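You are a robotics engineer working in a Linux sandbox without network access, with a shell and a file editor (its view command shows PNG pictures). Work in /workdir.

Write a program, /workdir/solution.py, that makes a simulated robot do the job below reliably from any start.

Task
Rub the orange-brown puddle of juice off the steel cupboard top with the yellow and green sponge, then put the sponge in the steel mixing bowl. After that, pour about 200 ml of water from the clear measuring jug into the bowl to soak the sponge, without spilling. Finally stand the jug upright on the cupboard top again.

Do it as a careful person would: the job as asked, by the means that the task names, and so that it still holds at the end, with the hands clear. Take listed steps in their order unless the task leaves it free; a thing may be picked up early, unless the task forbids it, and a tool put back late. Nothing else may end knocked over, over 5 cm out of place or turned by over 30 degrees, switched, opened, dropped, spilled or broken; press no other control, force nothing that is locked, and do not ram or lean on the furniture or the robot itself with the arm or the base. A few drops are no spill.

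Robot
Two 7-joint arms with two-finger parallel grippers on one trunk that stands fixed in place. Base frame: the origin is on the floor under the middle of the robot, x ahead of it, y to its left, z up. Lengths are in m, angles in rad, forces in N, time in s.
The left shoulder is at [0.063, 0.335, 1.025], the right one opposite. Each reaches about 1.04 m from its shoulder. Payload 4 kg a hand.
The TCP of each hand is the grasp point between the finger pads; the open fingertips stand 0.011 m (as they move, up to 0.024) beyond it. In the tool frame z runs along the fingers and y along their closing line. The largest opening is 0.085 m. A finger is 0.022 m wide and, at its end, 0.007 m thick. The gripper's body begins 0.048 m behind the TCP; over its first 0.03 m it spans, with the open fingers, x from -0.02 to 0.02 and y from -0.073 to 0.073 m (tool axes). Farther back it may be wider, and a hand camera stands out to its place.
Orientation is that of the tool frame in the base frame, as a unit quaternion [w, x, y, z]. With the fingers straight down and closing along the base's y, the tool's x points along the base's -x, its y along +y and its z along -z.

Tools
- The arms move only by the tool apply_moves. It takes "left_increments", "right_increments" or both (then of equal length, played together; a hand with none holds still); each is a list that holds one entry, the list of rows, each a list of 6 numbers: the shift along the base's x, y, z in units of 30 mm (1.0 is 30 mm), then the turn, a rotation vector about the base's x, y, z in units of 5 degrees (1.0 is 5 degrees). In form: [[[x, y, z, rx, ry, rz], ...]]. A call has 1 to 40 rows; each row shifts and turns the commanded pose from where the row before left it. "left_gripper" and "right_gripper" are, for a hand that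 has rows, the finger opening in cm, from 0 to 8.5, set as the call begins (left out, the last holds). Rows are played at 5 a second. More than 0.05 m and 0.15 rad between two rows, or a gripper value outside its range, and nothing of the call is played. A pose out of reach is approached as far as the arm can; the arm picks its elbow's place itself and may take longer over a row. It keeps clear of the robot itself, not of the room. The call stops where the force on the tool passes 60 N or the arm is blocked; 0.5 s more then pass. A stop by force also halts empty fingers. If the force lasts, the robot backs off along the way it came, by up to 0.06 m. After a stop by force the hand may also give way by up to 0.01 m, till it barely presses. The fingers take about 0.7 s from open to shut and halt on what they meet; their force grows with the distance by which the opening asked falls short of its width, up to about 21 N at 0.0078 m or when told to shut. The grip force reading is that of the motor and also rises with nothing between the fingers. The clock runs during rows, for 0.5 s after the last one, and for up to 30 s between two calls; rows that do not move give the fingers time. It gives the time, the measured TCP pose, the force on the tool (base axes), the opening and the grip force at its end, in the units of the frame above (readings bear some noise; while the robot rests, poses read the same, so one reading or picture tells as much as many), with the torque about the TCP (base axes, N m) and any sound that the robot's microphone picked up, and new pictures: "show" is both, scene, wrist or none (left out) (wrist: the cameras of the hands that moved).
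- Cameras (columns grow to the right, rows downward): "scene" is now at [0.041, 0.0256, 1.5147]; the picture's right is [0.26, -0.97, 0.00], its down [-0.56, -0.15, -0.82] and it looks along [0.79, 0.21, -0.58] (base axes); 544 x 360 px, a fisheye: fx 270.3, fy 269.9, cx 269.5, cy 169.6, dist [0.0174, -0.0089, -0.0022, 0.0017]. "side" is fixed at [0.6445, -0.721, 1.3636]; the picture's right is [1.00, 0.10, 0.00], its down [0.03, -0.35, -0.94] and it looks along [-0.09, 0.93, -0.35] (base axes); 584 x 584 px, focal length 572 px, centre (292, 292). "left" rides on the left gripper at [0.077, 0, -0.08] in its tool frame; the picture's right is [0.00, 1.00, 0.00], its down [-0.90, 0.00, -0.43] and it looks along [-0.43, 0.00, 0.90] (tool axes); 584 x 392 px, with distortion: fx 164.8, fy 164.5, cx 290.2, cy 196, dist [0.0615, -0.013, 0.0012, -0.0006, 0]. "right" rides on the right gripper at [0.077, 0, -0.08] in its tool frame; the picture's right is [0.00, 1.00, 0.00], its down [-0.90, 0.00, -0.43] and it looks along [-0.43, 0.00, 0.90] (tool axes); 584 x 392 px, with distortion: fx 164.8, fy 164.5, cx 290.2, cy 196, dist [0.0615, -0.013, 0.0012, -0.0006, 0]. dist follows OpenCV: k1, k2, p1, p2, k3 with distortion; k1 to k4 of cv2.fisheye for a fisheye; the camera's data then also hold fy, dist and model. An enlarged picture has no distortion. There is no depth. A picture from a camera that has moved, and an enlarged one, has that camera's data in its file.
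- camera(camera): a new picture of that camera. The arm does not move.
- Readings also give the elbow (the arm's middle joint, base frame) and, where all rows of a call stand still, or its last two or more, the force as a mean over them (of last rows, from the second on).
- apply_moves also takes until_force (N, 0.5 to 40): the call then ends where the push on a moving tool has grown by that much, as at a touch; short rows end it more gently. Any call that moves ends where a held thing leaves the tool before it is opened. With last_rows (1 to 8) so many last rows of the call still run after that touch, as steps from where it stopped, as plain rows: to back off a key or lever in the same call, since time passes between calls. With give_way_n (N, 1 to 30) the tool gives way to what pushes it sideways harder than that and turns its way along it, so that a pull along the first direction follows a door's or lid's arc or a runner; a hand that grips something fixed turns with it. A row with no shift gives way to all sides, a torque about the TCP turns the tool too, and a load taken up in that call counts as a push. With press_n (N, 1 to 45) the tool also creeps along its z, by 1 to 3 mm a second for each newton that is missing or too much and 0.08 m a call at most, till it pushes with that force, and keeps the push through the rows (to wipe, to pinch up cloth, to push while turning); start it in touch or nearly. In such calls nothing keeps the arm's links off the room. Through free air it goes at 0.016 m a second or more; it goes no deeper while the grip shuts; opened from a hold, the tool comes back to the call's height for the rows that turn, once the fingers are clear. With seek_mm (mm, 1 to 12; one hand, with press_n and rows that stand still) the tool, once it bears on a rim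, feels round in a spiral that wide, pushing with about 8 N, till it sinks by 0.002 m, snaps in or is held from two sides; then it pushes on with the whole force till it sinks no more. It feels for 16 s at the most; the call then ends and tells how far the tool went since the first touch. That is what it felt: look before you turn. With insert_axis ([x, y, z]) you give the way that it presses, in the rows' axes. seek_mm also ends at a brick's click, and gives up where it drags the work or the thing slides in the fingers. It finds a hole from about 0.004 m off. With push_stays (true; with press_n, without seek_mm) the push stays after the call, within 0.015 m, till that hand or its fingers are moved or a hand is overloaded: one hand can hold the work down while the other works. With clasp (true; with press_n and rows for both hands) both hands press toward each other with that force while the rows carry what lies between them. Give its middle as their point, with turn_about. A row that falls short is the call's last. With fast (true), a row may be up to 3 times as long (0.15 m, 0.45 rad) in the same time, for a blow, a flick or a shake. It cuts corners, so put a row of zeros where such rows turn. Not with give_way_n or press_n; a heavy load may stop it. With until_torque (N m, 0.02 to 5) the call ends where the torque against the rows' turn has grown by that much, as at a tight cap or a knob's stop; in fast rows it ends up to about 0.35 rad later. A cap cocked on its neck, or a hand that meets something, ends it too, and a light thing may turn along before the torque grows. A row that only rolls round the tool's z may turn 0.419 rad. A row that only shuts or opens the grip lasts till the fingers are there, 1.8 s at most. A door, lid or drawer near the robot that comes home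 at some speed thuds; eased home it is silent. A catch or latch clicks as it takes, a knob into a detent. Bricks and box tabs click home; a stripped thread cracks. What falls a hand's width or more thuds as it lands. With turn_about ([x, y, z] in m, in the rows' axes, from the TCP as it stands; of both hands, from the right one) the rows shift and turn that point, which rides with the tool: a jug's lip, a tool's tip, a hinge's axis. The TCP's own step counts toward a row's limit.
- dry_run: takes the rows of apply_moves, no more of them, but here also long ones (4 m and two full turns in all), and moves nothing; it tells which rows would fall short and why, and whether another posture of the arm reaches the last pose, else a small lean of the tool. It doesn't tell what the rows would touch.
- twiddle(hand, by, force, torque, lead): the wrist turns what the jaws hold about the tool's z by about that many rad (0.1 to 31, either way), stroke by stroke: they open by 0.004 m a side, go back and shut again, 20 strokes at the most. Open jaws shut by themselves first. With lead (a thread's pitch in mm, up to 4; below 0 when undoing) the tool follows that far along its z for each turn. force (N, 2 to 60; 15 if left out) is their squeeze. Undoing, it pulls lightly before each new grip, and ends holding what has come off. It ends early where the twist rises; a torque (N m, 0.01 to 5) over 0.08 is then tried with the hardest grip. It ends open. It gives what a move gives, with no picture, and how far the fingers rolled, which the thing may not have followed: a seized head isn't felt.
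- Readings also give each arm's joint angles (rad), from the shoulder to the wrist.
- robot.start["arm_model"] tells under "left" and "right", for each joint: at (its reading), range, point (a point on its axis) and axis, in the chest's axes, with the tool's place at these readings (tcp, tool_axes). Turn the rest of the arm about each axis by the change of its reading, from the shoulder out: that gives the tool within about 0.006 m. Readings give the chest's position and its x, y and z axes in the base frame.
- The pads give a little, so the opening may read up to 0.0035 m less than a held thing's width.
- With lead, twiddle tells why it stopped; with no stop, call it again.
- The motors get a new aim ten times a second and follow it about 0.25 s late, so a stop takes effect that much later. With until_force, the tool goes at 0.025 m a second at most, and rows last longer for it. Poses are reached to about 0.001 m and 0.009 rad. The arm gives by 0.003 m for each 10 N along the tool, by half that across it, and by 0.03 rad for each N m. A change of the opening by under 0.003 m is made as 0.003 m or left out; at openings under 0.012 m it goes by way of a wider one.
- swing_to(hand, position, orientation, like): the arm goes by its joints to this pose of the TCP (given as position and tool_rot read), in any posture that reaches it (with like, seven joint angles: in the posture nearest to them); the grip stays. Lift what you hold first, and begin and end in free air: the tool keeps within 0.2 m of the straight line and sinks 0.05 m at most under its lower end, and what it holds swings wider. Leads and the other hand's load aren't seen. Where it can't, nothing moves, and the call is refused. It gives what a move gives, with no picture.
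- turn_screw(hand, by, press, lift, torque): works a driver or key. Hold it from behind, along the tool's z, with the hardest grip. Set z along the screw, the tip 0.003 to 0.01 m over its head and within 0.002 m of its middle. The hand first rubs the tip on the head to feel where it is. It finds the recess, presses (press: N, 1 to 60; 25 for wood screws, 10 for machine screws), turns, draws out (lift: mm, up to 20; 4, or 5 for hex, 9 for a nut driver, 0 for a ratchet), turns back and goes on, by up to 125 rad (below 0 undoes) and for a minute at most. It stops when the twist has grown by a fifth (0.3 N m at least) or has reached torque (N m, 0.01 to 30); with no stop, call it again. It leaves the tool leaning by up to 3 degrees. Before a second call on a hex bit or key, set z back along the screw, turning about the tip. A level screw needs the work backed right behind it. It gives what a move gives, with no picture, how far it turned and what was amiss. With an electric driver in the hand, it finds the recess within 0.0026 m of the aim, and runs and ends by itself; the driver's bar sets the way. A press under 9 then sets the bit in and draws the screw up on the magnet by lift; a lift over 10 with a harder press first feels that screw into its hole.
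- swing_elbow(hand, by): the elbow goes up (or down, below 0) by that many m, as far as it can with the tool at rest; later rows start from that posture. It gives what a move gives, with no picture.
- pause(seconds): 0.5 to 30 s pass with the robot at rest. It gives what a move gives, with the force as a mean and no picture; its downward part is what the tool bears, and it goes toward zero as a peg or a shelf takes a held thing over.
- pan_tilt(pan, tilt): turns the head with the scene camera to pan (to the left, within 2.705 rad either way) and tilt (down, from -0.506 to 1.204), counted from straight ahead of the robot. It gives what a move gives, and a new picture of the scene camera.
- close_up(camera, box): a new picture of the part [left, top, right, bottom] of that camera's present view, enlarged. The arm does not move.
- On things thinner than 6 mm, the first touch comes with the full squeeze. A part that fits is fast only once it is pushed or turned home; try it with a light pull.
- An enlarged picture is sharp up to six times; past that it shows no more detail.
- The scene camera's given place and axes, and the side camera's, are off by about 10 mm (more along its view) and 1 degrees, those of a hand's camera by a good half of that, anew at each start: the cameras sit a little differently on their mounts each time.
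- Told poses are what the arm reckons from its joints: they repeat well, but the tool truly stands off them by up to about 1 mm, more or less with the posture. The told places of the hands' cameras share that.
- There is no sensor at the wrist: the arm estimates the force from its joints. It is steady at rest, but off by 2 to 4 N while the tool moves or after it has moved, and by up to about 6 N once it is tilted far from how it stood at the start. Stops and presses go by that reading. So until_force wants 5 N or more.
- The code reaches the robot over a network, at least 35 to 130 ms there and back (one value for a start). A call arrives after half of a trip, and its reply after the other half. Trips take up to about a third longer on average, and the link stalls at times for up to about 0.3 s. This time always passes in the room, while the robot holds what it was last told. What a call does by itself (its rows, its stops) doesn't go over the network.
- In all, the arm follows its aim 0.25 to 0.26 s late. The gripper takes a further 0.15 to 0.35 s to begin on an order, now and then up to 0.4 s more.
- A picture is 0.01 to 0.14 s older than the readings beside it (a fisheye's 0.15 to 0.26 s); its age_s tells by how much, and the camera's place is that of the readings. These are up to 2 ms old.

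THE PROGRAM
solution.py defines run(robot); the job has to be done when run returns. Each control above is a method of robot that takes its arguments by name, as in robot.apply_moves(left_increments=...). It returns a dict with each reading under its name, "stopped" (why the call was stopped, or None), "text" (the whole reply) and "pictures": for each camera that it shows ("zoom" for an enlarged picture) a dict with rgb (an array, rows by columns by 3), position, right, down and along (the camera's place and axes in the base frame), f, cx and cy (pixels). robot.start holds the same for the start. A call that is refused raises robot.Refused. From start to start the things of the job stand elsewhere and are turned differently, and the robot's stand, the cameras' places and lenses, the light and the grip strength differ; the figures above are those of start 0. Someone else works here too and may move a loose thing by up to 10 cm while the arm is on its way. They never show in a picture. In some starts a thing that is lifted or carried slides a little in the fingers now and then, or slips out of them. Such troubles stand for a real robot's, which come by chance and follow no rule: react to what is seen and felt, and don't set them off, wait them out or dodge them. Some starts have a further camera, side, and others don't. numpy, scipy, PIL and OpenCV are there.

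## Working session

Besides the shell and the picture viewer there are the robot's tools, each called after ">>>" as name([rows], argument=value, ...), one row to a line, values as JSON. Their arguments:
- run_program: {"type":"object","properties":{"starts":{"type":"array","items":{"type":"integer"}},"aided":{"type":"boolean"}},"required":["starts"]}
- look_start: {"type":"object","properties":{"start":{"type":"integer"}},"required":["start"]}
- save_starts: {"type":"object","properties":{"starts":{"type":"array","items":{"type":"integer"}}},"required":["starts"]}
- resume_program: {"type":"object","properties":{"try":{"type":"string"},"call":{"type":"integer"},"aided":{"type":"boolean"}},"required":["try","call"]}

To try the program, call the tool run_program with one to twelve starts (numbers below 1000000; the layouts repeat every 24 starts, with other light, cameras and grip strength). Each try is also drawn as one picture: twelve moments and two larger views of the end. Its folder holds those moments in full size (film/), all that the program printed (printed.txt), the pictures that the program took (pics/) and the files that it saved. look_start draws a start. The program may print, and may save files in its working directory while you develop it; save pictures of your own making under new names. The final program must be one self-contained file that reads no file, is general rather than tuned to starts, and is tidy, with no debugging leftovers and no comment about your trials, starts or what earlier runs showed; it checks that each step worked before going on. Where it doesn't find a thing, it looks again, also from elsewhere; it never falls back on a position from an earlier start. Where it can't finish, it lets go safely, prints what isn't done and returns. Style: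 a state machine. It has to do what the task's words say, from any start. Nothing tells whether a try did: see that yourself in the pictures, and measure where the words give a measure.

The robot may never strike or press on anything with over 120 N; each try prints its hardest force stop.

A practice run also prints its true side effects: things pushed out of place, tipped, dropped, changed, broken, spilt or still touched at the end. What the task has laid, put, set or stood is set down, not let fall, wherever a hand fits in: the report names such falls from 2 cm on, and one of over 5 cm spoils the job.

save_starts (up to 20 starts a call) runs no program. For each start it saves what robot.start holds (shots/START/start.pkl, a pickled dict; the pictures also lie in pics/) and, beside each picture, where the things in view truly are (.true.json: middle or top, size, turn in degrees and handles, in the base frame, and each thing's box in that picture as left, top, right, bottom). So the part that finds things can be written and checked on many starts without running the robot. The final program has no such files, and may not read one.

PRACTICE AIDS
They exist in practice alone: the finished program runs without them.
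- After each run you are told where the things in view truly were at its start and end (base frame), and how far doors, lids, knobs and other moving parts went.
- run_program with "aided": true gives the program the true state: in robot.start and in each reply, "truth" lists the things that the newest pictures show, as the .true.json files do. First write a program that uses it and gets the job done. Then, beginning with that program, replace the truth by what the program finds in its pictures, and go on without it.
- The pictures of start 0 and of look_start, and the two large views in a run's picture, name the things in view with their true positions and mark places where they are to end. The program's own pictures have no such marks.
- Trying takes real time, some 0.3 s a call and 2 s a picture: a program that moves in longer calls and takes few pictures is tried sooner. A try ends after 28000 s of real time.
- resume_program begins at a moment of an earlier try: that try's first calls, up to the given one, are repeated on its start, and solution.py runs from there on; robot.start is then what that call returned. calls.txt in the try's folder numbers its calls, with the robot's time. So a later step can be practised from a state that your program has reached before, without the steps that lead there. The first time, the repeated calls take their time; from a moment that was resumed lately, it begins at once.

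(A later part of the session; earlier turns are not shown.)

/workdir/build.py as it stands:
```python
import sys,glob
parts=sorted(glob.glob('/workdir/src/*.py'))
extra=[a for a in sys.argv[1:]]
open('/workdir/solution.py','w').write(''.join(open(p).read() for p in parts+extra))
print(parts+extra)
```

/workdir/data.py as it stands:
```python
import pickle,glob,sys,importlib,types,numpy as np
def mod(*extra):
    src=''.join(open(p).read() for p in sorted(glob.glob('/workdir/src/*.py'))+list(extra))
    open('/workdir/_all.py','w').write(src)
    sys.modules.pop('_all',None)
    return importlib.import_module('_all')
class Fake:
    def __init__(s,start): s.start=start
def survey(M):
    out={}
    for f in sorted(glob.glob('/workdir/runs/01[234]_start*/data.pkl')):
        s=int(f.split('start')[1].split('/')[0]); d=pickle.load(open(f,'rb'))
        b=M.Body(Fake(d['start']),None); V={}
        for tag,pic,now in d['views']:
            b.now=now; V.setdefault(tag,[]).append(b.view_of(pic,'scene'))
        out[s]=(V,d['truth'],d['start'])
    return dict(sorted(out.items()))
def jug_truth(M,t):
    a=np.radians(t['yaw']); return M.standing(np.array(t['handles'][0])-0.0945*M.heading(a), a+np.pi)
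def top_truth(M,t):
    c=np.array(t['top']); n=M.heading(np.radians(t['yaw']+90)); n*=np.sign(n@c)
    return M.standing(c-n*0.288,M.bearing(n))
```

```bash
cd /workdir && wc -l src/*.py build.py data.py lib.py exp/*.py && cat src/a_geometry.py
```

```text
  233 src/a_geometry.py
  197 src/b_vision.py
  129 src/b_vision2.py
  208 src/c_planning.py
  246 src/c_routes.py
  134 src/d_driver.py
    5 build.py
   22 data.py
   49 lib.py
   19 exp/e1.py
   28 exp/e2.py
   36 exp/e3.py
   27 exp/e4.py
   18 exp/fit0.py
   19 exp/ov.py
   26 exp/p1.py
   31 exp/survey.py
    8 exp/t1.py
   12 exp/v1.py
   18 exp/v2.py
   18 exp/v3.py
   12 exp/v4.py
   21 exp/v5.py
   59 exp/v6.py
   23 exp/v7.py
   44 exp/v8.py
   24 exp/v9.py
 1666 total
"""Wipe up the juice, put the sponge in the bowl, pour 200 ml on it, stand the jug down.

Parts: geometry and cameras, finding things, planning, driving the robot, the state machine.
Lengths are in m and angles in rad, in the base frame; volumes are in ml.
"""
import functools
import itertools

import cv2
import numpy as np
from scipy import ndimage
from scipy.optimize import brentq
from scipy.spatial.transform import Rotation

# ------------------------------------------------------------------ sizes of the things

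TOP_Z = 0.90                                # the cupboard top
TOP_LENGTH, TOP_DEPTH, TOP_APRON = 1.59, 0.576, 0.03
SPONGE = np.array([0.090, 0.060, 0.032])
SPONGE_GREEN = 0.008                        # the green layer begins so far above the middle
BOWL_R, BOWL_H = 0.128, 0.125
BOWL_WALL = np.array([[0.0, 0.004], [0.045, 0.004], [0.075, 0.020], [0.100, 0.048],
                      [0.115, 0.085], [0.122, 0.122], [0.130, 0.125]])   # radius, height

# The jug's frame: origin under its axis, x toward the spout, z up.
JUG_H, JUG_RIM_R = 0.144, 0.060
JUG_OUTSIDE, JUG_INSIDE = (0.057, 0.0510), (0.0435, 0.0495)     # radius as a polynomial of the height
JUG_FLOOR = 0.005
JUG_LIP = np.array([0.072, 0.0, JUG_H])
SPOUT_HALF_ANGLE = 0.58
HANDLE_HALF_WIDTH, HANDLE_HALF_THICKNESS = 0.011, 0.0054
HANDLE_LINE = np.array([(-r, 0, 0.132) for r in np.linspace(0.063, 0.085, 6)] + [(-0.0924, 0, 0.126)]
                       + [(-0.0922 - 0.0365 * z, 0, z) for z in np.linspace(0.118, 0.035, 20)])

# The edges of an open finger's pad that its hand's camera sees, in mm in the tool frame.
PAD_EDGES = [((11.4, 42.5, -26.9), (11.4, 42.5, 4)), ((11.4, 47.7, -26.9), (11.4, 47.7, 4)),
             ((-11.9, 42.5, -26.9), (-11.9, 42.5, 2)), ((-5, 42.5, 11.3), (5, 42.5, 11.3)),
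             ((-10, 42.5, -25.5), (10, 42.5, -25.5)), ((11.4, 43.5, -26.9), (11.4, 46.7, -26.9)),
             ((9.4, 43.5, 9.5), (9.4, 46.7, 9.5))]

POUR_ML = 200.0
HANDS = ("left", "right")
UP = np.array([0.0, 0.0, 1.0])
DEG = np.pi / 180


# ------------------------------------------------------------------ geometry

def unit(v):
    v = np.asarray(v, float)
    return v / np.maximum(np.linalg.norm(v, axis=-1, keepdims=True), 1e-12)


def heading(angle):
    """Level unit vector(s) at this angle from the base's x."""
    angle = np.asarray(angle, float)
    return np.stack([np.cos(angle), np.sin(angle), np.zeros_like(angle)], -1)


def bearing(v):
    return np.arctan2(v[..., 1], v[..., 0])


def wrap(angle, period=2 * np.pi):
    return (angle + period / 2) % period - period / 2


def turn(vector):
    """Rotation matrix of a rotation vector."""
    return Rotation.from_rotvec(np.asarray(vector, float)).as_matrix()


def turn_of(matrix):
    """Rotation vector of a rotation matrix."""
    return Rotation.from_matrix(matrix).as_rotvec()


def at_height(point, z):
    return np.array([point[0], point[1], z], float)


def level_distance(a, b):
    return float(np.hypot(a[0] - b[0], a[1] - b[1]))


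def circle(radius, z, count):
    return heading(np.linspace(0, 2 * np.pi, count, endpoint=False)) * radius + UP * z


class Pose:
    """A place and its axes (as columns)."""

    def __init__(self, p, R=None):
        self.p = np.asarray(p, float)
        self.R = np.eye(3) if R is None else np.asarray(R, float)

    def __mul__(self, other):
        return Pose(self.R @ other.p + self.p, self.R @ other.R)

    def inverse(self):
        return Pose(-self.R.T @ self.p, self.R.T)

    def apply(self, points):
        return np.asarray(points, float) @ self.R.T + self.p

    def shifted(self, shift):
        return Pose(self.p + shift, self.R)

    def back(self, distance):
        """Drawn back along its own z."""
        return Pose(self.p - distance * self.R[:, 2], self.R)

    def angle_to(self, other):
        return float(np.arccos(np.clip((np.sum(self.R * other.R) - 1) / 2, -1, 1)))

    def is_near(self, other, distance, angle):
        return np.linalg.norm(self.p - other.p) < distance and self.angle_to(other) < angle

    @property
    def yaw(self):
        return float(bearing(self.R[:, 0]))

    @property
    def tilt(self):
        return float(np.arccos(np.clip(self.R[2, 2], -1, 1)))


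def standing(place, yaw):
    """The pose of a thing that stands upright on the top."""
    return Pose(at_height(place, TOP_Z), turn(UP * yaw))


def aim(azimuth, pitch):
    """Tool axes that point along azimuth and down by pitch, the camera on the upper side."""
    z = heading(azimuth) * np.cos(pitch) - UP * np.sin(pitch)
    x = heading(azimuth) * np.sin(pitch) + UP * np.cos(pitch)
    return np.column_stack([x, np.cross(z, x), z])


# ------------------------------------------------------------------ cameras

class View:
    """One picture with its camera. `fix` corrects the camera's told place, in its own axes."""

    def __init__(self, picture, camera, fix=None):
        self.camera = camera
        self.rgb = np.ascontiguousarray(picture["rgb"], np.uint8)
        self.height, self.width = self.rgb.shape[:2]
        axes = np.column_stack([picture["right"], picture["down"], picture["along"]])
        self.told = Pose(picture["position"], turn(turn_of(axes)))
        self.pose = self.told if fix is None else self.told * fix
        self.f = np.array([picture["f"], picture.get("fy", picture["f"])], float)
        self.centre = np.array([picture["cx"], picture["cy"]], float)
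        self.model = picture.get("model")
        self.dist = np.array(picture.get("dist", np.zeros(5)), float)
        self.hidden = np.zeros((self.height, self.width), bool)    # covered by the robot
        self.grey = cv2.cvtColor(self.rgb, cv2.COLOR_RGB2GRAY).astype(np.float32)
        self.pixels = np.dstack(np.meshgrid(np.arange(self.width), np.arange(self.height)))

    def _bend(self, x, y):
        k1, k2, p1, p2, k3 = self.dist
        r2 = np.minimum(x * x + y * y, 3.6)
        scale = 1 + r2 * (k1 + r2 * (k2 + r2 * k3))
        return scale, 2 * p1 * x * y + p2 * (r2 + 2 * x * x), p1 * (r2 + 2 * y * y) + 2 * p2 * x * y

    def _fisheye_scale(self, angle):
        return 1 + sum(k * angle ** (2 * i + 2) for i, k in enumerate(self.dist))

    def project(self, points):
        """Pixels of points; far outside the picture for what the camera can't see."""
        q = (np.asarray(points, float) - self.pose.p) @ self.pose.R
        x, y, z = q[..., 0], q[..., 1], q[..., 2]
        if self.model == "fisheye":
            r = np.maximum(np.hypot(x, y), 1e-9)
            angle = np.arctan2(r, z)
            scale = angle * self._fisheye_scale(np.minimum(angle, 1.3)) / r
            x, y = x * scale, y * scale
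        else:
            x, y = x / np.maximum(z, 1e-4), y / np.maximum(z, 1e-4)
            if self.model == "radial":
                scale, dx, dy = self._bend(x, y)
                x, y = x * scale + dx, y * scale + dy
        pixels = np.stack([x, y], -1) * self.f + self.centre
        return np.where((z > 0.005)[..., None], np.clip(pixels, -9000, 9000), -9000.0)

    def rays(self, pixels):
        u, v = np.moveaxis((np.asarray(pixels, float) - self.centre) / self.f, -1, 0)
        x, y, z = u, v, np.ones_like(u)
        if self.model == "fisheye":
            angle = bent = np.maximum(np.hypot(u, v), 1e-9)
            for _ in range(6):
                angle = bent / self._fisheye_scale(angle)
            x, y, z = u * np.sin(angle) / bent, v * np.sin(angle) / bent, np.cos(angle)
        elif self.model == "radial":
            for _ in range(10):
                scale, dx, dy = self._bend(x, y)
                x, y = (u - dx) / scale, (v - dy) / scale
        return unit(np.stack([x, y, z], -1) @ self.pose.R.T)

    def on_level(self, pixels, z):
        """Where the pixels' rays meet the level plane at z."""
        rays = self.rays(pixels)
        return self.pose.p + rays * ((z - self.pose.p[2]) / np.minimum(rays[..., 2], -1e-3))[..., None]

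    def sample(self, image, pixels):
        """Values of an image of this view's size at any array of pixels."""
        flat = pixels.reshape(-1, 2).astype(np.float32)
        grid = np.resize(flat, (-(-len(flat) // 1024), 1024, 2))
        values = cv2.remap(image, grid, None, cv2.INTER_LINEAR, borderMode=cv2.BORDER_REPLICATE)
        return values.reshape((-1,) + image.shape[2:])[:len(flat)].reshape(pixels.shape[:-1] + image.shape[2:])

    def sees(self, pixels):
        """Which pixels lie in the picture and are not covered by the robot."""
        u, v = np.moveaxis(np.rint(pixels).astype(int), -1, 0)
        inside = (u >= 2) & (u < self.width - 2) & (v >= 2) & (v < self.height - 2)
        return inside & ~self.hidden[np.clip(v, 0, self.height - 1), np.clip(u, 0, self.width - 1)]

    def pixel_size(self, point):
        """The length that a pixel covers at that point."""
        return float(np.linalg.norm(np.asarray(point) - self.pose.p) / self.f[0])

    def hide(self, centres, radii):
        """Marks the pixels whose rays meet one of these spheres."""
        v, u = np.mgrid[0:self.height:4, 0:self.width:4]
        rays = self.rays(np.stack([u + 1.5, v + 1.5], -1))
        offsets = centres - self.pose.p
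        reach = np.sqrt(np.maximum((offsets ** 2).sum(1) - radii ** 2, 1e-6))
        met = (rays @ offsets.T > reach).any(-1)
        self.hidden |= np.kron(met, np.ones((4, 4), bool))[:self.height, :self.width]


def NOTE(*things):
    pass
```

```bash
cd /workdir && cat src/b_vision.py
```

```text
# ------------------------------------------------------------------ finding things

def climb(score, best, spread, rounds=12, count=100):
    """Evolution strategy: the values near `best` that score highest, and their score."""
    rng = np.random.default_rng(0)
    mean, cover = np.asarray(best, float), np.diag(np.square(spread))
    for _ in range(rounds):
        tries = np.vstack([best, rng.multivariate_normal(mean, cover, count, method="eigh")])
        scores = score(tries)
        elite = tries[np.argsort(-scores)[:count // 7]]
        cover = 0.3 * cover + 0.7 * (elite - mean).T @ (elite - mean) / len(elite)
        best, mean = elite[0], elite.mean(0)
    return best, float(scores.max())


def best_of(score, tries):
    scores = np.concatenate([score(tries[i:i + 1000]) for i in range(0, len(tries), 1000)])
    return tries[scores.argmax()]


def grid(*axes):
    return np.stack(np.meshgrid(*axes, indexing="ij"), -1).reshape(-1, len(axes))


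def around(middle, reach, step):
    return middle + np.arange(-round(reach / step), round(reach / step) + 1) * step


def on_top(top, points, margin=0.0):
    local = top.inverse().apply(points)
    return (np.abs(local[..., 0] - TOP_DEPTH / 2) < TOP_DEPTH / 2 + margin) \
        & (np.abs(local[..., 1]) < TOP_LENGTH / 2 + margin)


def places_on_top(top, step):
    return top.apply(grid(np.arange(0, TOP_DEPTH, step), around(0, TOP_LENGTH / 2, step), [0]))


def tints(view, top):
    """Two pictures: how much redder than green, and greener than blue, than the steel it is."""
    logs = np.log(cv2.GaussianBlur(view.rgb.astype(np.float32), (0, 0), 0.7) + 4)
    ratios = logs[..., :2] - logs[..., 1:]
    steel = (view.grey > 60) & ~view.hidden
    flat = steel & on_top(top, view.on_level(view.pixels, TOP_Z), -0.02)
    ratios -= np.median(ratios[flat if flat.sum() > 2000 else steel], axis=0)
    ratios[view.hidden | (view.grey < 25)] = 0
    return ratios[..., 0], ratios[..., 1]


def blobs(mask, least):
    """The connected parts of a mask with at least so many pixels, the largest first."""
    labels, _ = ndimage.label(mask)
    sizes = np.bincount(labels.ravel())[1:]
    return [labels == i + 1 for i in np.argsort(-sizes) if sizes[i] >= least]


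class Lines:
    """How clearly an edge or a thin line runs through each place of a view, and which way."""

    def __init__(self, view, blur, faintest=2.0):
        self.view = view
        smooth = cv2.GaussianBlur(np.log(view.grey + 10), (0, 0), min(blur, 1.0))
        gx, gy = cv2.Scharr(smooth, -1, 1, 0), cv2.Scharr(smooth, -1, 0, 1)
        power = gx * gx + gy * gy
        grain = np.median(power[~view.hidden & (view.grey > 25)])
        field = np.dstack([gy * gy - gx * gx, -2 * gx * gy]) / (power + faintest ** 2 * grain)[..., None]
        self.field = cv2.GaussianBlur(field.astype(np.float32), (0, 0), blur)

    def support(self, points, tangents):
        """For each point of a curve: 1 on a clear line along it, 0 on none or where unseen."""
        pixels = self.view.project(points)
        dx, dy = np.moveaxis(unit(self.view.project(points + 0.0005 * tangents) - pixels), -1, 0)
        field = self.view.sample(self.field, pixels)
        return (field[..., 0] * (dx * dx - dy * dy) + field[..., 1] * 2 * dx * dy) * self.view.sees(pixels)


def find_top(view):
    """The top's pose, by the step from bright steel to the dark cupboard under its front edge."""
    bright = cv2.GaussianBlur(np.log(view.grey + 10), (0, 0), 1.0)

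    def step(points, toward):
        inner, outer = view.project(points + 0.02 * toward), view.project(points - 0.02 * toward)
        seen = view.sees(inner) & view.sees(outer) & (view.sample(view.grey, outer) > 12)
        return np.clip(view.sample(bright, inner) - view.sample(bright, outer), -0.5, 0.5) * seen

    def front(tries):
        inward = heading(tries[:, :1])
        along = np.cross(UP, inward) * np.linspace(-0.7, 0.7, 60)[:, None]
        return step(inward * tries[:, 1:, None] + along + UP * (TOP_Z - TOP_APRON), inward).mean(1)

    rough = best_of(front, grid(around(0, np.pi, 2 * DEG), np.arange(0.25, 0.9, 0.015)))
    (angle, distance), contrast = climb(front, rough, [1 * DEG, 0.01], 6)
    if contrast < 0.15:
        return None
    edge = standing(heading(angle) * distance, angle)
    shifts = around(0, 0.3, 0.005)
    ends = edge.apply(grid(np.linspace(0.02, 0.3, 15), shifts + TOP_LENGTH / 2, [0]))
    return edge.shifted(edge.R[:, 1] * shifts[step(ends, -edge.R[:, 1]).reshape(15, -1).sum(0).argmax()])


def sponge_in_bowl(view, top, bowl):
    pixels = view.project(bowl + grid(around(0, 0.06, 0.002), around(0, 0.06, 0.002), [0.035]))
    covered = (view.sample(sponge_colours(view, top).astype(np.float32), pixels) > 0.5) & view.sees(pixels)
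    NOTE('inbowl', view.camera, covered.sum() * 0.002 ** 2 / (SPONGE[0] * SPONGE[1]))
    return covered.sum() * 0.002 ** 2 > 0.4 * SPONGE[0] * SPONGE[1]


def find_juice(view, top, faintest=0.06):
    """The orange-brown patches on the top, the largest first, each as places 2 mm apart."""
    red, yellow = tints(view, top)
    orange = ((red > faintest) & (yellow > 0.5 * red) & (yellow < 2.2 * red)).astype(np.float32)
    places = places_on_top(top, 0.002).reshape(len(np.arange(0, TOP_DEPTH, 0.002)), -1, 3)
    pixels = view.project(places)
    return [places[patch] for patch in blobs((view.sample(orange, pixels) > 0.5) & view.sees(pixels), 4)]


class Sponge:
    """Where the sponge lies: its middle, the way of its long side, its length, width and height."""

    def __init__(self, pose, size):
        self.pose, self.size = pose, size


def sponge_colours(view, top):
    """1 where the view is green, 2 where it is yellow."""
    red, yellow = tints(view, top)
    return 1 * ((red < -0.12) & (yellow > 0.07)) + 2 * ((yellow > 0.26) & (red >= -0.12) & (red < 0.4 * yellow))


def find_sponge(view, top):
    """Fits a green and yellow block, lying on any of its sides, to the colours in the view."""
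    colours = sponge_colours(view, top)
    places = view.on_level(view.pixels, TOP_Z + 0.02)
    best, found = 0.5, None
    for blob in blobs(ndimage.binary_closing((colours > 0) & on_top(top, places, 0.05), iterations=2), 40)[:5]:
        middle = np.median(places[blob], axis=0)
        near = np.flatnonzero((np.linalg.norm(places - middle, axis=-1) < 0.13) & ~view.hidden)
        near = near[np.random.default_rng(0).permutation(len(near))[:3000]]
        rays, seen = view.rays(view.pixels.reshape(-1, 2)[near]), colours.ravel()[near]
        for lying in ([0, 0, 0], [np.pi, 0, 0], [np.pi / 2, 0, 0], [0, np.pi / 2, 0]):
            size = np.abs(turn(lying)) @ SPONGE

            def agreement(tries):
                axes = turn(tries[:, 2:] * UP) @ turn(lying)
                eye = (view.pose.p - np.insert(tries[:, :2], 2, TOP_Z + size[2] / 2, 1))[:, None] @ axes
                ways = (rays @ axes).astype(np.float32) + 1e-9
                to_middle, across = -eye.astype(np.float32) / ways, SPONGE.astype(np.float32) / 2 / np.abs(ways)
                enter, leave = (to_middle - across).max(-1), (to_middle + across).min(-1)
                drawn = (enter < leave) * np.where(eye[..., 2] + enter * ways[..., 2] > SPONGE_GREEN, 1, 2)
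                both = (drawn > 0) & (seen > 0)
                return (both.sum(1) + (both & (drawn == seen)).sum(1)) / 2 / ((drawn > 0) | (seen > 0)).sum(1)

            rough = best_of(agreement, grid(middle[:1], middle[1:2], around(0, np.pi, 15 * DEG)))
            (x, y, yaw), fit = climb(agreement, rough, [0.008, 0.008, 10 * DEG], 8, 42)
            if fit > best:
                across = size[1] > size[0]
                best, found = fit, Sponge(standing([x, y], yaw + across * np.pi / 2), size[[1, 0, 2] if across else [0, 1, 2]])
            if best > 0.8:
                NOTE('sponge', view.camera, found, best)
                return found
    NOTE('sponge', view.camera, found, best)
    return found


def find_bowl(view, top):
    """The bowl's place, by the ring of its rim."""
    ring = circle(BOWL_R - 0.004, BOWL_H - 0.006, 72)

    def rim(lines):
        return lambda tries: lines.support(np.insert(tries, 2, TOP_Z, 1)[:, None] + ring, np.cross(UP, ring)).mean(1)

    rough = best_of(rim(Lines(view, 2.0, 4.0)), places_on_top(top, 0.006)[:, :2])
    place, fit = climb(rim(Lines(view, 1.2, 4.0)), rough, [0.004, 0.004], 6, 42)
    place = at_height(place, TOP_Z)
    seen = view.sees(view.project(place + ring)).mean()
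    NOTE('bowl', view.camera, place, fit / max(seen, 0.01), seen)
    return place if seen > 0.35 and fit > 0.4 * seen else None


def find_posts(view, top):
    """The coloured things that stand along the wall, each as a place, a radius and its top's height."""
    rays = view.rays(view.pixels)
    reach = (TOP_DEPTH - 0.1 - top.inverse().apply(view.pose.p)[0]) / np.maximum(rays @ top.R[:, 0], 0.05)
    points = view.pose.p + rays * reach[..., None]
    high = (points[..., 2] > TOP_Z + 0.04) & (points[..., 2] < TOP_Z + 0.4) & on_top(top, points)
    coloured = ndimage.binary_closing(high & (np.hypot(*tints(view, top)) > 0.12), iterations=2)
    return [(points[blob].mean(0), 0.07, points[blob][:, 2].max() + 0.01) for blob in blobs(coloured, 15)]


def find_bare(view, top):
    """Places with nothing but steel to be seen for a hand's width around."""
    places = places_on_top(top, 0.03)
    pixels = view.project(places[:, None] + np.vstack([circle(r, 0, 16) for r in (0.02, 0.045, 0.07)]))
    plain = (view.sample(np.hypot(*tints(view, top)), pixels) < 0.1) & view.sees(pixels)
    return places[plain.all(1) & on_top(top, places, -0.08)]
```

```bash
cd /workdir && cat src/b_vision2.py
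```

```text
def jug_candidates(view, top):
    """Places where the top looks faintly blue-green over a jug's width, the likeliest first."""
    red, yellow = tints(view, top)
    glassy = np.where((red > -0.13) & (np.abs(yellow) < 0.035), np.clip(-red, -0.03, 0.04), -0.02)
    glassy = cv2.GaussianBlur(glassy.astype(np.float32), (0, 0), 1.0)
    places = places_on_top(top, 0.008)
    toward = unit((view.pose.p - places) * [1, 1, 0])[:, None]

    def tint(body):
        pixels = view.project(places[:, None] + toward * body[:, :1] + np.cross(UP, toward) * body[:, 1:2]
                              + UP * body[:, 2:])
        return view.sample(glassy, pixels) * view.sees(pixels)

    inside = tint(grid([-0.03, 0.03], [-0.035, 0, 0.035], [0.005, 0.03, 0.055]))
    outside = tint(np.vstack([grid([0], [-0.075, 0.075], [0.005, 0.035, 0.065]), grid([0.07], [-0.02, 0.02], [0])]))
    scores, found = inside.mean(1) - 0.7 * np.maximum(outside, 0).mean(1), []
    while len(found) < 3 and scores.max() > 0.005:
        found.append(places[scores.argmax()])
        scores[np.linalg.norm(places - found[-1], axis=1) < 0.1] = 0
    return found


def with_tangents(curves):
    return np.vstack(curves), np.vstack([unit(np.gradient(curve, axis=0)) for curve in curves])


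def jug_body_lines(eye):
    """The foot and the two sides as they show from `eye`, all in the jug's frame."""
    graze = np.arccos(min(np.polyval(JUG_OUTSIDE, eye[2]) / np.hypot(eye[0], eye[1]), 1))
    near = heading(bearing(eye) + 0.9 * np.linspace(-graze, graze, 24))
    heights = np.linspace(0.012, 0.11, 20)[:, None]
    return [near * 0.0513, near * 0.0518 + UP * 0.0068] \
        + [heading(bearing(eye) + side) * np.polyval(JUG_OUTSIDE, heights) + UP * heights for side in (-graze, graze)]


def jug_turning_lines(eye):
    """The rim with its spout and the handle's two outlines: what changes as the jug turns."""
    angles = np.linspace(-np.pi, np.pi, 96, endpoint=False)
    spout = np.cos(np.minimum(np.abs(angles) / SPOUT_HALF_ANGLE, 1) * np.pi / 2) ** 2.6
    rim = heading(angles) * (JUG_RIM_R + (JUG_LIP[0] - JUG_RIM_R) * spout)[:, None] + UP * JUG_H
    along = with_tangents([HANDLE_LINE])[1]
    outward = np.cross(along, eye - HANDLE_LINE)
    wide, thin = HANDLE_HALF_WIDTH * np.array([0, 1, 0]), HANDLE_HALF_THICKNESS * np.cross(along, [0, 1, 0])
    a, b = (outward @ wide)[:, None], (outward * thin).sum(1)[:, None]
    return [rim] + [HANDLE_LINE + side * (a * wide + b * thin) / np.hypot(a, b) for side in (-1, 1)]


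def water_support(lines, centres, levels):
    ring = circle(1, 0, 72)
    radii = np.polyval(JUG_INSIDE, levels)[:, None, None]
    return lines.support(centres[:, None] + ring * radii, np.cross(UP, ring))


class Jug:
    """The jug's pose, the water's height on its axis, and how well each was seen (0 to 1)."""

    def __init__(self, pose, level, fit=0.0, water_fit=0.0):
        self.pose, self.level, self.fit, self.water_fit = pose, level, fit, water_fit


def fit_jug(view, guess, shift, rise, tilt, any_yaw=False):
    """Fits the jug's lines to the view. The guessed pose may be off by about shift, rise, tilt."""
    pose, level, middle = guess, None, UP * JUG_H / 2
    pixel = view.pixel_size(guess.apply(middle))
    for blur in (max(shift / 2.5, 0.002), 0.0016, 0.0006):
        lines = Lines(view, max(blur / pixel, 1.0))
        if any_yaw and level is not None:
            turned = [pose * Pose([0, 0, 0], turn(UP * yaw)) for yaw in around(0, np.pi, 2 * DEG)]
            pose, any_yaw = max(turned, key=lambda p: jug_turn_support(lines, p)), False
        eye = pose.inverse().apply(view.pose.p)
        turning = [circle(JUG_RIM_R, JUG_H, 96)] if any_yaw else jug_turning_lines(eye)
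        points, tangents = with_tangents(jug_body_lines(eye) + turning)
        levels = np.arange(0.012, 0.125, 0.0005)
        level = levels[water_support(lines, pose.apply(UP * levels[:, None]), levels).sum(1).argmax()]

        def placed(tries):
            R = turn(tries[:, 3:6]) @ pose.R
            return pose.apply(middle) + tries[:, :3] - R @ middle, R

        def score(tries):
            p, R = placed(tries)
            solid = lines.support(points @ R.transpose(0, 2, 1) + p[:, None], tangents @ R.transpose(0, 2, 1))
            water = water_support(lines, p + R[:, :, 2] * tries[:, 6:], tries[:, 6])
            strain = ((p[:, 2] - guess.p[2]) / rise) ** 2 + ((R[:, :, 2] - guess.R[:, 2]) ** 2).sum(1) / tilt ** 2
            return np.hstack([solid, water]).mean(1) - 0.006 * strain

        lean = min(tilt, 10 * blur)
        spread = [2.5 * blur, 2.5 * blur, min(rise, 2 * blur), lean, lean, 0 if any_yaw else 12 * blur, 2 * blur]
        best, _ = climb(score, [0, 0, 0, 0, 0, 0, level], spread, 16, 140)
        pose, level = Pose(*(part[0] for part in placed(best[None]))), best[6]

    def seen_share(where):
        return max(view.sees(view.project(where)).mean(), 0.4)

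    surface = pose.apply(UP * level)
    return Jug(pose, level, lines.support(pose.apply(points), tangents @ pose.R.T).mean() / seen_share(pose.apply(points)),
               water_support(lines, surface[None], np.array([level])).mean() / seen_share(surface + circle(0.052, 0, 36)))


def jug_turn_support(lines, pose):
    points, tangents = with_tangents(jug_turning_lines(pose.inverse().apply(lines.view.pose.p)))
    return lines.support(pose.apply(points), tangents @ pose.R.T).sum()


def water_volume(level):
    """What the upright jug holds up to that height."""
    slope, radius = JUG_INSIDE
    return 1e6 * np.pi * ((radius + slope * level) ** 3 - (radius + slope * JUG_FLOOR) ** 3) / (3 * slope)


def hand_camera_fix(view, tool):
    """How a hand camera truly sits, by where the edges of the open fingers' pads show. None if unclear."""
    to_camera = view.told.inverse() * tool
    points, tangents = with_tangents([to_camera.apply(np.linspace(start, end, 10) * [1, side, 1] / 1000)
                                      for start, end in PAD_EDGES for side in (-1, 1)])

    def support(lines):
        def score(tries):
            back = turn(tries[:, 3:]) @ view.told.R.T
            fit = lines.support((points - tries[:, None, :3]) @ back + view.pose.p, tangents @ back).mean(1)
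            return fit - 0.002 * ((tries[:, 3:] / (0.5 * DEG)) ** 2).sum(1)
        return score

    across, along = around(0, 0.0135, 0.0015), around(0, 0.024, 0.003)
    rough = best_of(support(Lines(view, 2.0, 6.0)), grid(across, across, along, [0], [0], [0]))
    best, fit = climb(support(Lines(view, 0.7, 6.0)), rough, [0.0007, 0.0007, 0.0015, 0.004, 0.004, 0.006], 20)
    return Pose(best[:3], turn(best[3:])) if fit > 0.55 else None
```

```bash
cd /workdir && cat src/c_planning.py
```

```text
# ------------------------------------------------------------------ the arms' shape and motion

JOINT_COMFORT = np.array([1.0, 0.5, 1.5, 0.6, 1.0, 0.3, 1.0])      # liked distance from the joints' ends


@functools.lru_cache(maxsize=64)
def hand_spheres(opening):
    """Spheres (x, y, z, radius) that cover a hand and its wrist, in the tool frame."""
    half, tip = opening / 2, 0.024 - 0.013 * (opening / 0.085) ** 2
    spheres = [(0, 0, -0.085, 0.038), (0, 0, -0.120, 0.045), (0, 0, -0.160, 0.047),
               (0, 0, -0.210, 0.047), (0, 0, -0.260, 0.047), (0, 0, -0.310, 0.055),
               (0.088, 0, -0.092, 0.024), (-0.046, 0, -0.084, 0.021), (-0.046, 0, -0.106, 0.021)]
    for side in (-1, 1):
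        spheres += [(0.062, side * 0.025, -0.160, 0.026),
                    (0, side * (0.040 + 0.3 * half), tip - 0.072, 0.014),
                    (0, side * (0.052 + 0.2 * half), -0.073, 0.013),
                    (0, side * (0.004 + 0.7 * half), -0.040, 0.017)]
        for x in (-0.006, 0.006):
            spheres += [(x, side * (half + 0.004), tip - 0.005, 0.005),
                        (x, side * (half + 0.005), tip - 0.018, 0.006),
                        (x, side * (half + 0.007), tip - 0.032, 0.007),
                        (x, side * (half + 0.024), tip - 0.051, 0.008)]
    return np.array(spheres, float)


class Arm:
    """One arm's kinematics. The methods work on many postures (rows of Q) at once."""

    def __init__(self, start, name):
        self.name, model = name, start["arm_model"][name]
        chest = Pose(start["chest position"], np.array(start["chest axes"], float).T)
        self.low, self.high = np.array(model["range"], float).T
        self._take(chest.apply(model["point"]), unit(model["axis"]) @ chest.R.T,
                   chest * Pose(model["tcp"], np.array(model["tool_axes"], float).T))
        p, R, points, axes = self.forward(-np.array([model["at"]], float))
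        self._take(points[0], axes[0], Pose(p[0], R[0]))          # now counted from all joints at 0
        self.shoulder = at_height(self.points[0], self.points[1, 2])
        self.upper, self.fore, self.hand = np.diff([*self.points[[1, 3, 5], 2], self.tool.p[2]])
        self.sign = np.sign(self.axes[:, 1] + self.axes[:, 2])

    def _take(self, points, axes, tool):
        self.points, self.axes, self.tool = points, axes, Pose(tool.p, turn(turn_of(tool.R)))
        self._cross = np.cross(np.eye(3), axes[:, None, :])
        self._cross2 = self._cross @ self._cross

    def forward(self, Q):
        """Tool places and axes, and the joints' places and axes."""
        R, t = np.broadcast_to(np.eye(3), (len(Q), 3, 3)), np.zeros((len(Q), 3))
        points, axes = [], []
        for i, angle in enumerate(Q.T[:, :, None, None]):
            points.append(R @ self.points[i] + t)
            axes.append(R @ self.axes[i])
            R = R @ (np.eye(3) + np.sin(angle) * self._cross[i] + (1 - np.cos(angle)) * self._cross2[i])
            t = points[-1] - R @ self.points[i]
        return R @ self.tool.p + t, R @ self.tool.R, np.stack(points, 1), np.stack(axes, 1)

    def tool_at(self, q):
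        p, R, _, _ = self.forward(np.array([q], float))
        return Pose(p[0], R[0])

    def follow(self, Q, p, R, rounds=3):
        """The postures nearest to Q that put the tool at p, R, and what is left of the error."""
        for i in range(rounds + 1):
            now_p, now_R, points, axes = self.forward(Q)
            error = np.hstack([p - now_p, 0.3 * turn_of(R @ now_R.transpose(0, 2, 1))])
            if i < rounds:
                Jt = np.concatenate([np.cross(axes, now_p[:, None] - points), 0.3 * axes], 2)
                step = (Jt @ np.linalg.solve(Jt.transpose(0, 2, 1) @ Jt + 2e-4 * np.eye(6), error[..., None]))[..., 0]
                step *= np.minimum(1, 0.4 / np.maximum(np.abs(step).max(1, keepdims=True), 1e-9))
                Q = np.clip(Q + step, self.low, self.high)
        return Q, np.linalg.norm(error, axis=1)

    def elbow_up(self, p, R, flip):
        """Postures for tool poses with the elbow on top; flip picks the wrist's other solution."""
        wrist = p - self.hand * R[:, :, 2] - self.shoulder
        a, b = self.upper, self.fore
        d = np.clip(np.linalg.norm(wrist, axis=1), 0.15, a + b - 0.002)
        q4 = np.pi - np.arccos((a * a + b * b - d * d) / (2 * a * b))
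        q2 = np.arccos(unit(wrist)[:, 2]) - np.arccos((a * a + d * d - b * b) / (2 * a * d))
        forearm = Rotation.from_euler("ZY", np.column_stack([bearing(wrist), q2 + q4])).as_matrix()
        M = forearm.transpose(0, 2, 1) @ R @ self.tool.R.T
        q5 = wrap(np.arctan2(M[:, 1, 2], M[:, 0, 2]) + np.pi * flip)
        q6 = np.arccos(np.clip(M[:, 2, 2], -1, 1)) * (1 - 2 * flip)
        q7 = wrap(np.arctan2(M[:, 2, 1], -M[:, 2, 0]) + np.pi * flip)
        Q = np.column_stack([bearing(wrist), q2, 0 * q2, q4, q5, q6, q7]) * self.sign
        return np.clip(Q, self.low, self.high)

    def spheres(self, Q, carried, count=4):
        """Centres and radii of spheres that cover the links and `carried` (tool frame)."""
        p, R, points, _ = self.forward(Q)
        share = np.linspace(0, 1, count, endpoint=False)[None, :, None]
        links = [points[:, [i]] * (1 - share) + points[:, [i + 2]] * share for i in (1, 3)]
        centres = np.concatenate([carried[:, :3] @ R.transpose(0, 2, 1) + p[:, None], *links], 1)
        return centres, np.concatenate([carried[:, 3], np.full(2 * count, 0.055)])


def distance_to_line(r, z, line):
    """Distance of points (r, z) from a polyline."""
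    best = np.inf
    for (r0, z0), (dr, dz) in zip(line[:-1], np.diff(line, axis=0)):
        share = np.clip(((r - r0) * dr + (z - z0) * dz) / (dr * dr + dz * dz), 0, 1)
        best = np.minimum(best, np.hypot(r - r0 - share * dr, z - z0 - share * dz))
    return best


def distance_to_post(points, place, radius, top):
    side = np.hypot(points[..., 0] - place[0], points[..., 1] - place[1]) - radius
    above = points[..., 2] - top
    return np.hypot(np.maximum(side, 0), np.maximum(above, 0)) + np.minimum(np.maximum(side, above), 0)


class World:
    """What is known to stand where."""

    def __init__(self):
        self.top = None         # pose: the middle of the top's front edge, x toward the wall
        self.bowl = None        # place
        self.jug = None         # pose
        self.posts = []         # other tall things: place, radius, top
        self.bare = []          # places where a thing can be put down

    def clearance(self, centres, radii, ignore=()):
        """For each set of spheres, its least distance from everything not ignored."""
        gaps = [distance_to_post(centres, (0, 0), 0.07, 1.6)]
        gaps += [distance_to_post(centres, *post) for post in self.posts]
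        if "top" not in ignore:
            gaps.append(centres[..., 2] - TOP_Z + 0.01)
        if self.top is not None:
            local = (centres - self.top.p) @ self.top.R
            gaps += [TOP_DEPTH + 0.02 - local[..., 0], TOP_LENGTH / 2 + 0.05 + local[..., 1]]     # the corner's walls
        if self.bowl is not None and "bowl" not in ignore:
            r = np.linalg.norm(centres[..., :2] - self.bowl[:2], axis=-1)
            wall = BOWL_WALL[3:] if "bowl floor" in ignore else BOWL_WALL
            gaps.append(distance_to_line(r, centres[..., 2] - TOP_Z, wall))
        if self.jug is not None and "jug" not in ignore:
            for x, radius in ((0, JUG_RIM_R), (-0.085, 0.018), (0.06, 0.015)):
                gaps.append(distance_to_post(centres, self.jug.apply([x, 0, 0]), radius, TOP_Z + JUG_H))
        return (np.minimum.reduce(gaps) - radii).min(-1)


class Leg:
    """A straight piece of a route: where it ends and what the hand is like on it."""

    def __init__(self, pose, opening, load=None, ignore=(), steps=3):
        self.pose, self.opening, self.load, self.ignore, self.steps = pose, opening, load, ignore, steps

    def spheres(self):
        hand = hand_spheres(self.opening)
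        return hand if self.load is None else np.vstack([hand, self.load])


class Plan:
    """A route that an arm can follow from the posture q to the posture end, and how awkward it is."""

    def __init__(self, hand, q, end, legs, cost, **facts):
        self.hand, self.q, self.end, self.cost = hand, q, end, cost
        self.poses = [leg.pose for leg in legs]
        self.__dict__.update(facts)


def rate_routes(arm, world, options, q=None):
    """Plans for those options that the arm can follow, the best first.

    An option is (legs, cost, facts); all have legs of like kinds. With q, the routes begin
    at that posture, else at their first leg's pose in whichever posture suits them.
    """
    if not options:
        return []
    places = np.array([[leg.pose.p for leg in legs] for legs, _, _ in options])
    axes = np.array([[leg.pose.R for leg in legs] for legs, _, _ in options])
    wrists = np.linalg.norm(places - arm.hand * axes[..., 2] - arm.shoulder, axis=-1)
    which = np.flatnonzero(wrists.max(1) < arm.upper + arm.fore - 0.004)
    if not len(which):
        return []
    if q is None:
        flip, which = np.repeat([0, 1], len(which)), np.tile(which, 2)
        p, R = places[which, 0], axes[which, 0]
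        Q, _ = arm.follow(arm.elbow_up(p, R, flip), p, R, 6)
    else:
        Q = np.tile(q, (len(which), 1))
        p, R, _, _ = arm.forward(Q)
    first, cost = Q, np.zeros((3, len(which)))       # the worst for joints, clearance and speed
    for i, kind in enumerate(options[0][0]):
        loads = np.array([options[k][0][i].spheres() for k in which])
        shift = places[which, i] - p
        spin = turn_of(axes[which, i] @ R.transpose(0, 2, 1))
        good = np.ones(len(which), bool)
        for share in np.linspace(0, 1, kind.steps + 1)[1:]:
            now_p, now_R, before = p + share * shift, turn(share * spin) @ R, Q
            Q, error = arm.follow(Q, now_p, now_R)
            centres, radii = arm.spheres(Q, loads[0])
            centres[:, :loads.shape[1]] = loads[..., :3] @ now_R.transpose(0, 2, 1) + now_p[:, None]
            gap = world.clearance(centres, radii, kind.ignore)
            slack = np.minimum(Q - arm.low, arm.high - Q)
            hurry = np.abs(Q - before).max(1) / (0.1 + (np.linalg.norm(spin, axis=1)
                                                        + 4 * np.linalg.norm(shift, axis=1)) / kind.steps)
            good &= (error < 0.003) & (gap > 0.004) & (slack.min(1) > 0.02)
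            cost = np.maximum(cost, [(np.maximum(1 - slack / JOINT_COMFORT, 0) ** 2).sum(1) * 3,
                                     np.maximum(1 - gap / 0.035, 0) ** 2 * 3, np.maximum(hurry - 1.2, 0)])
        p, R = places[which, i][good], axes[which, i][good]
        which, Q, first, cost = which[good], Q[good], first[good], cost[:, good]
        if not len(which):
            return []
    plans = [Plan(arm.name, begin, end, options[k][0], c + options[k][1], **options[k][2])
             for k, begin, end, c in zip(which, first, Q, cost.sum(0))]
    return sorted(plans, key=lambda plan: plan.cost)
```

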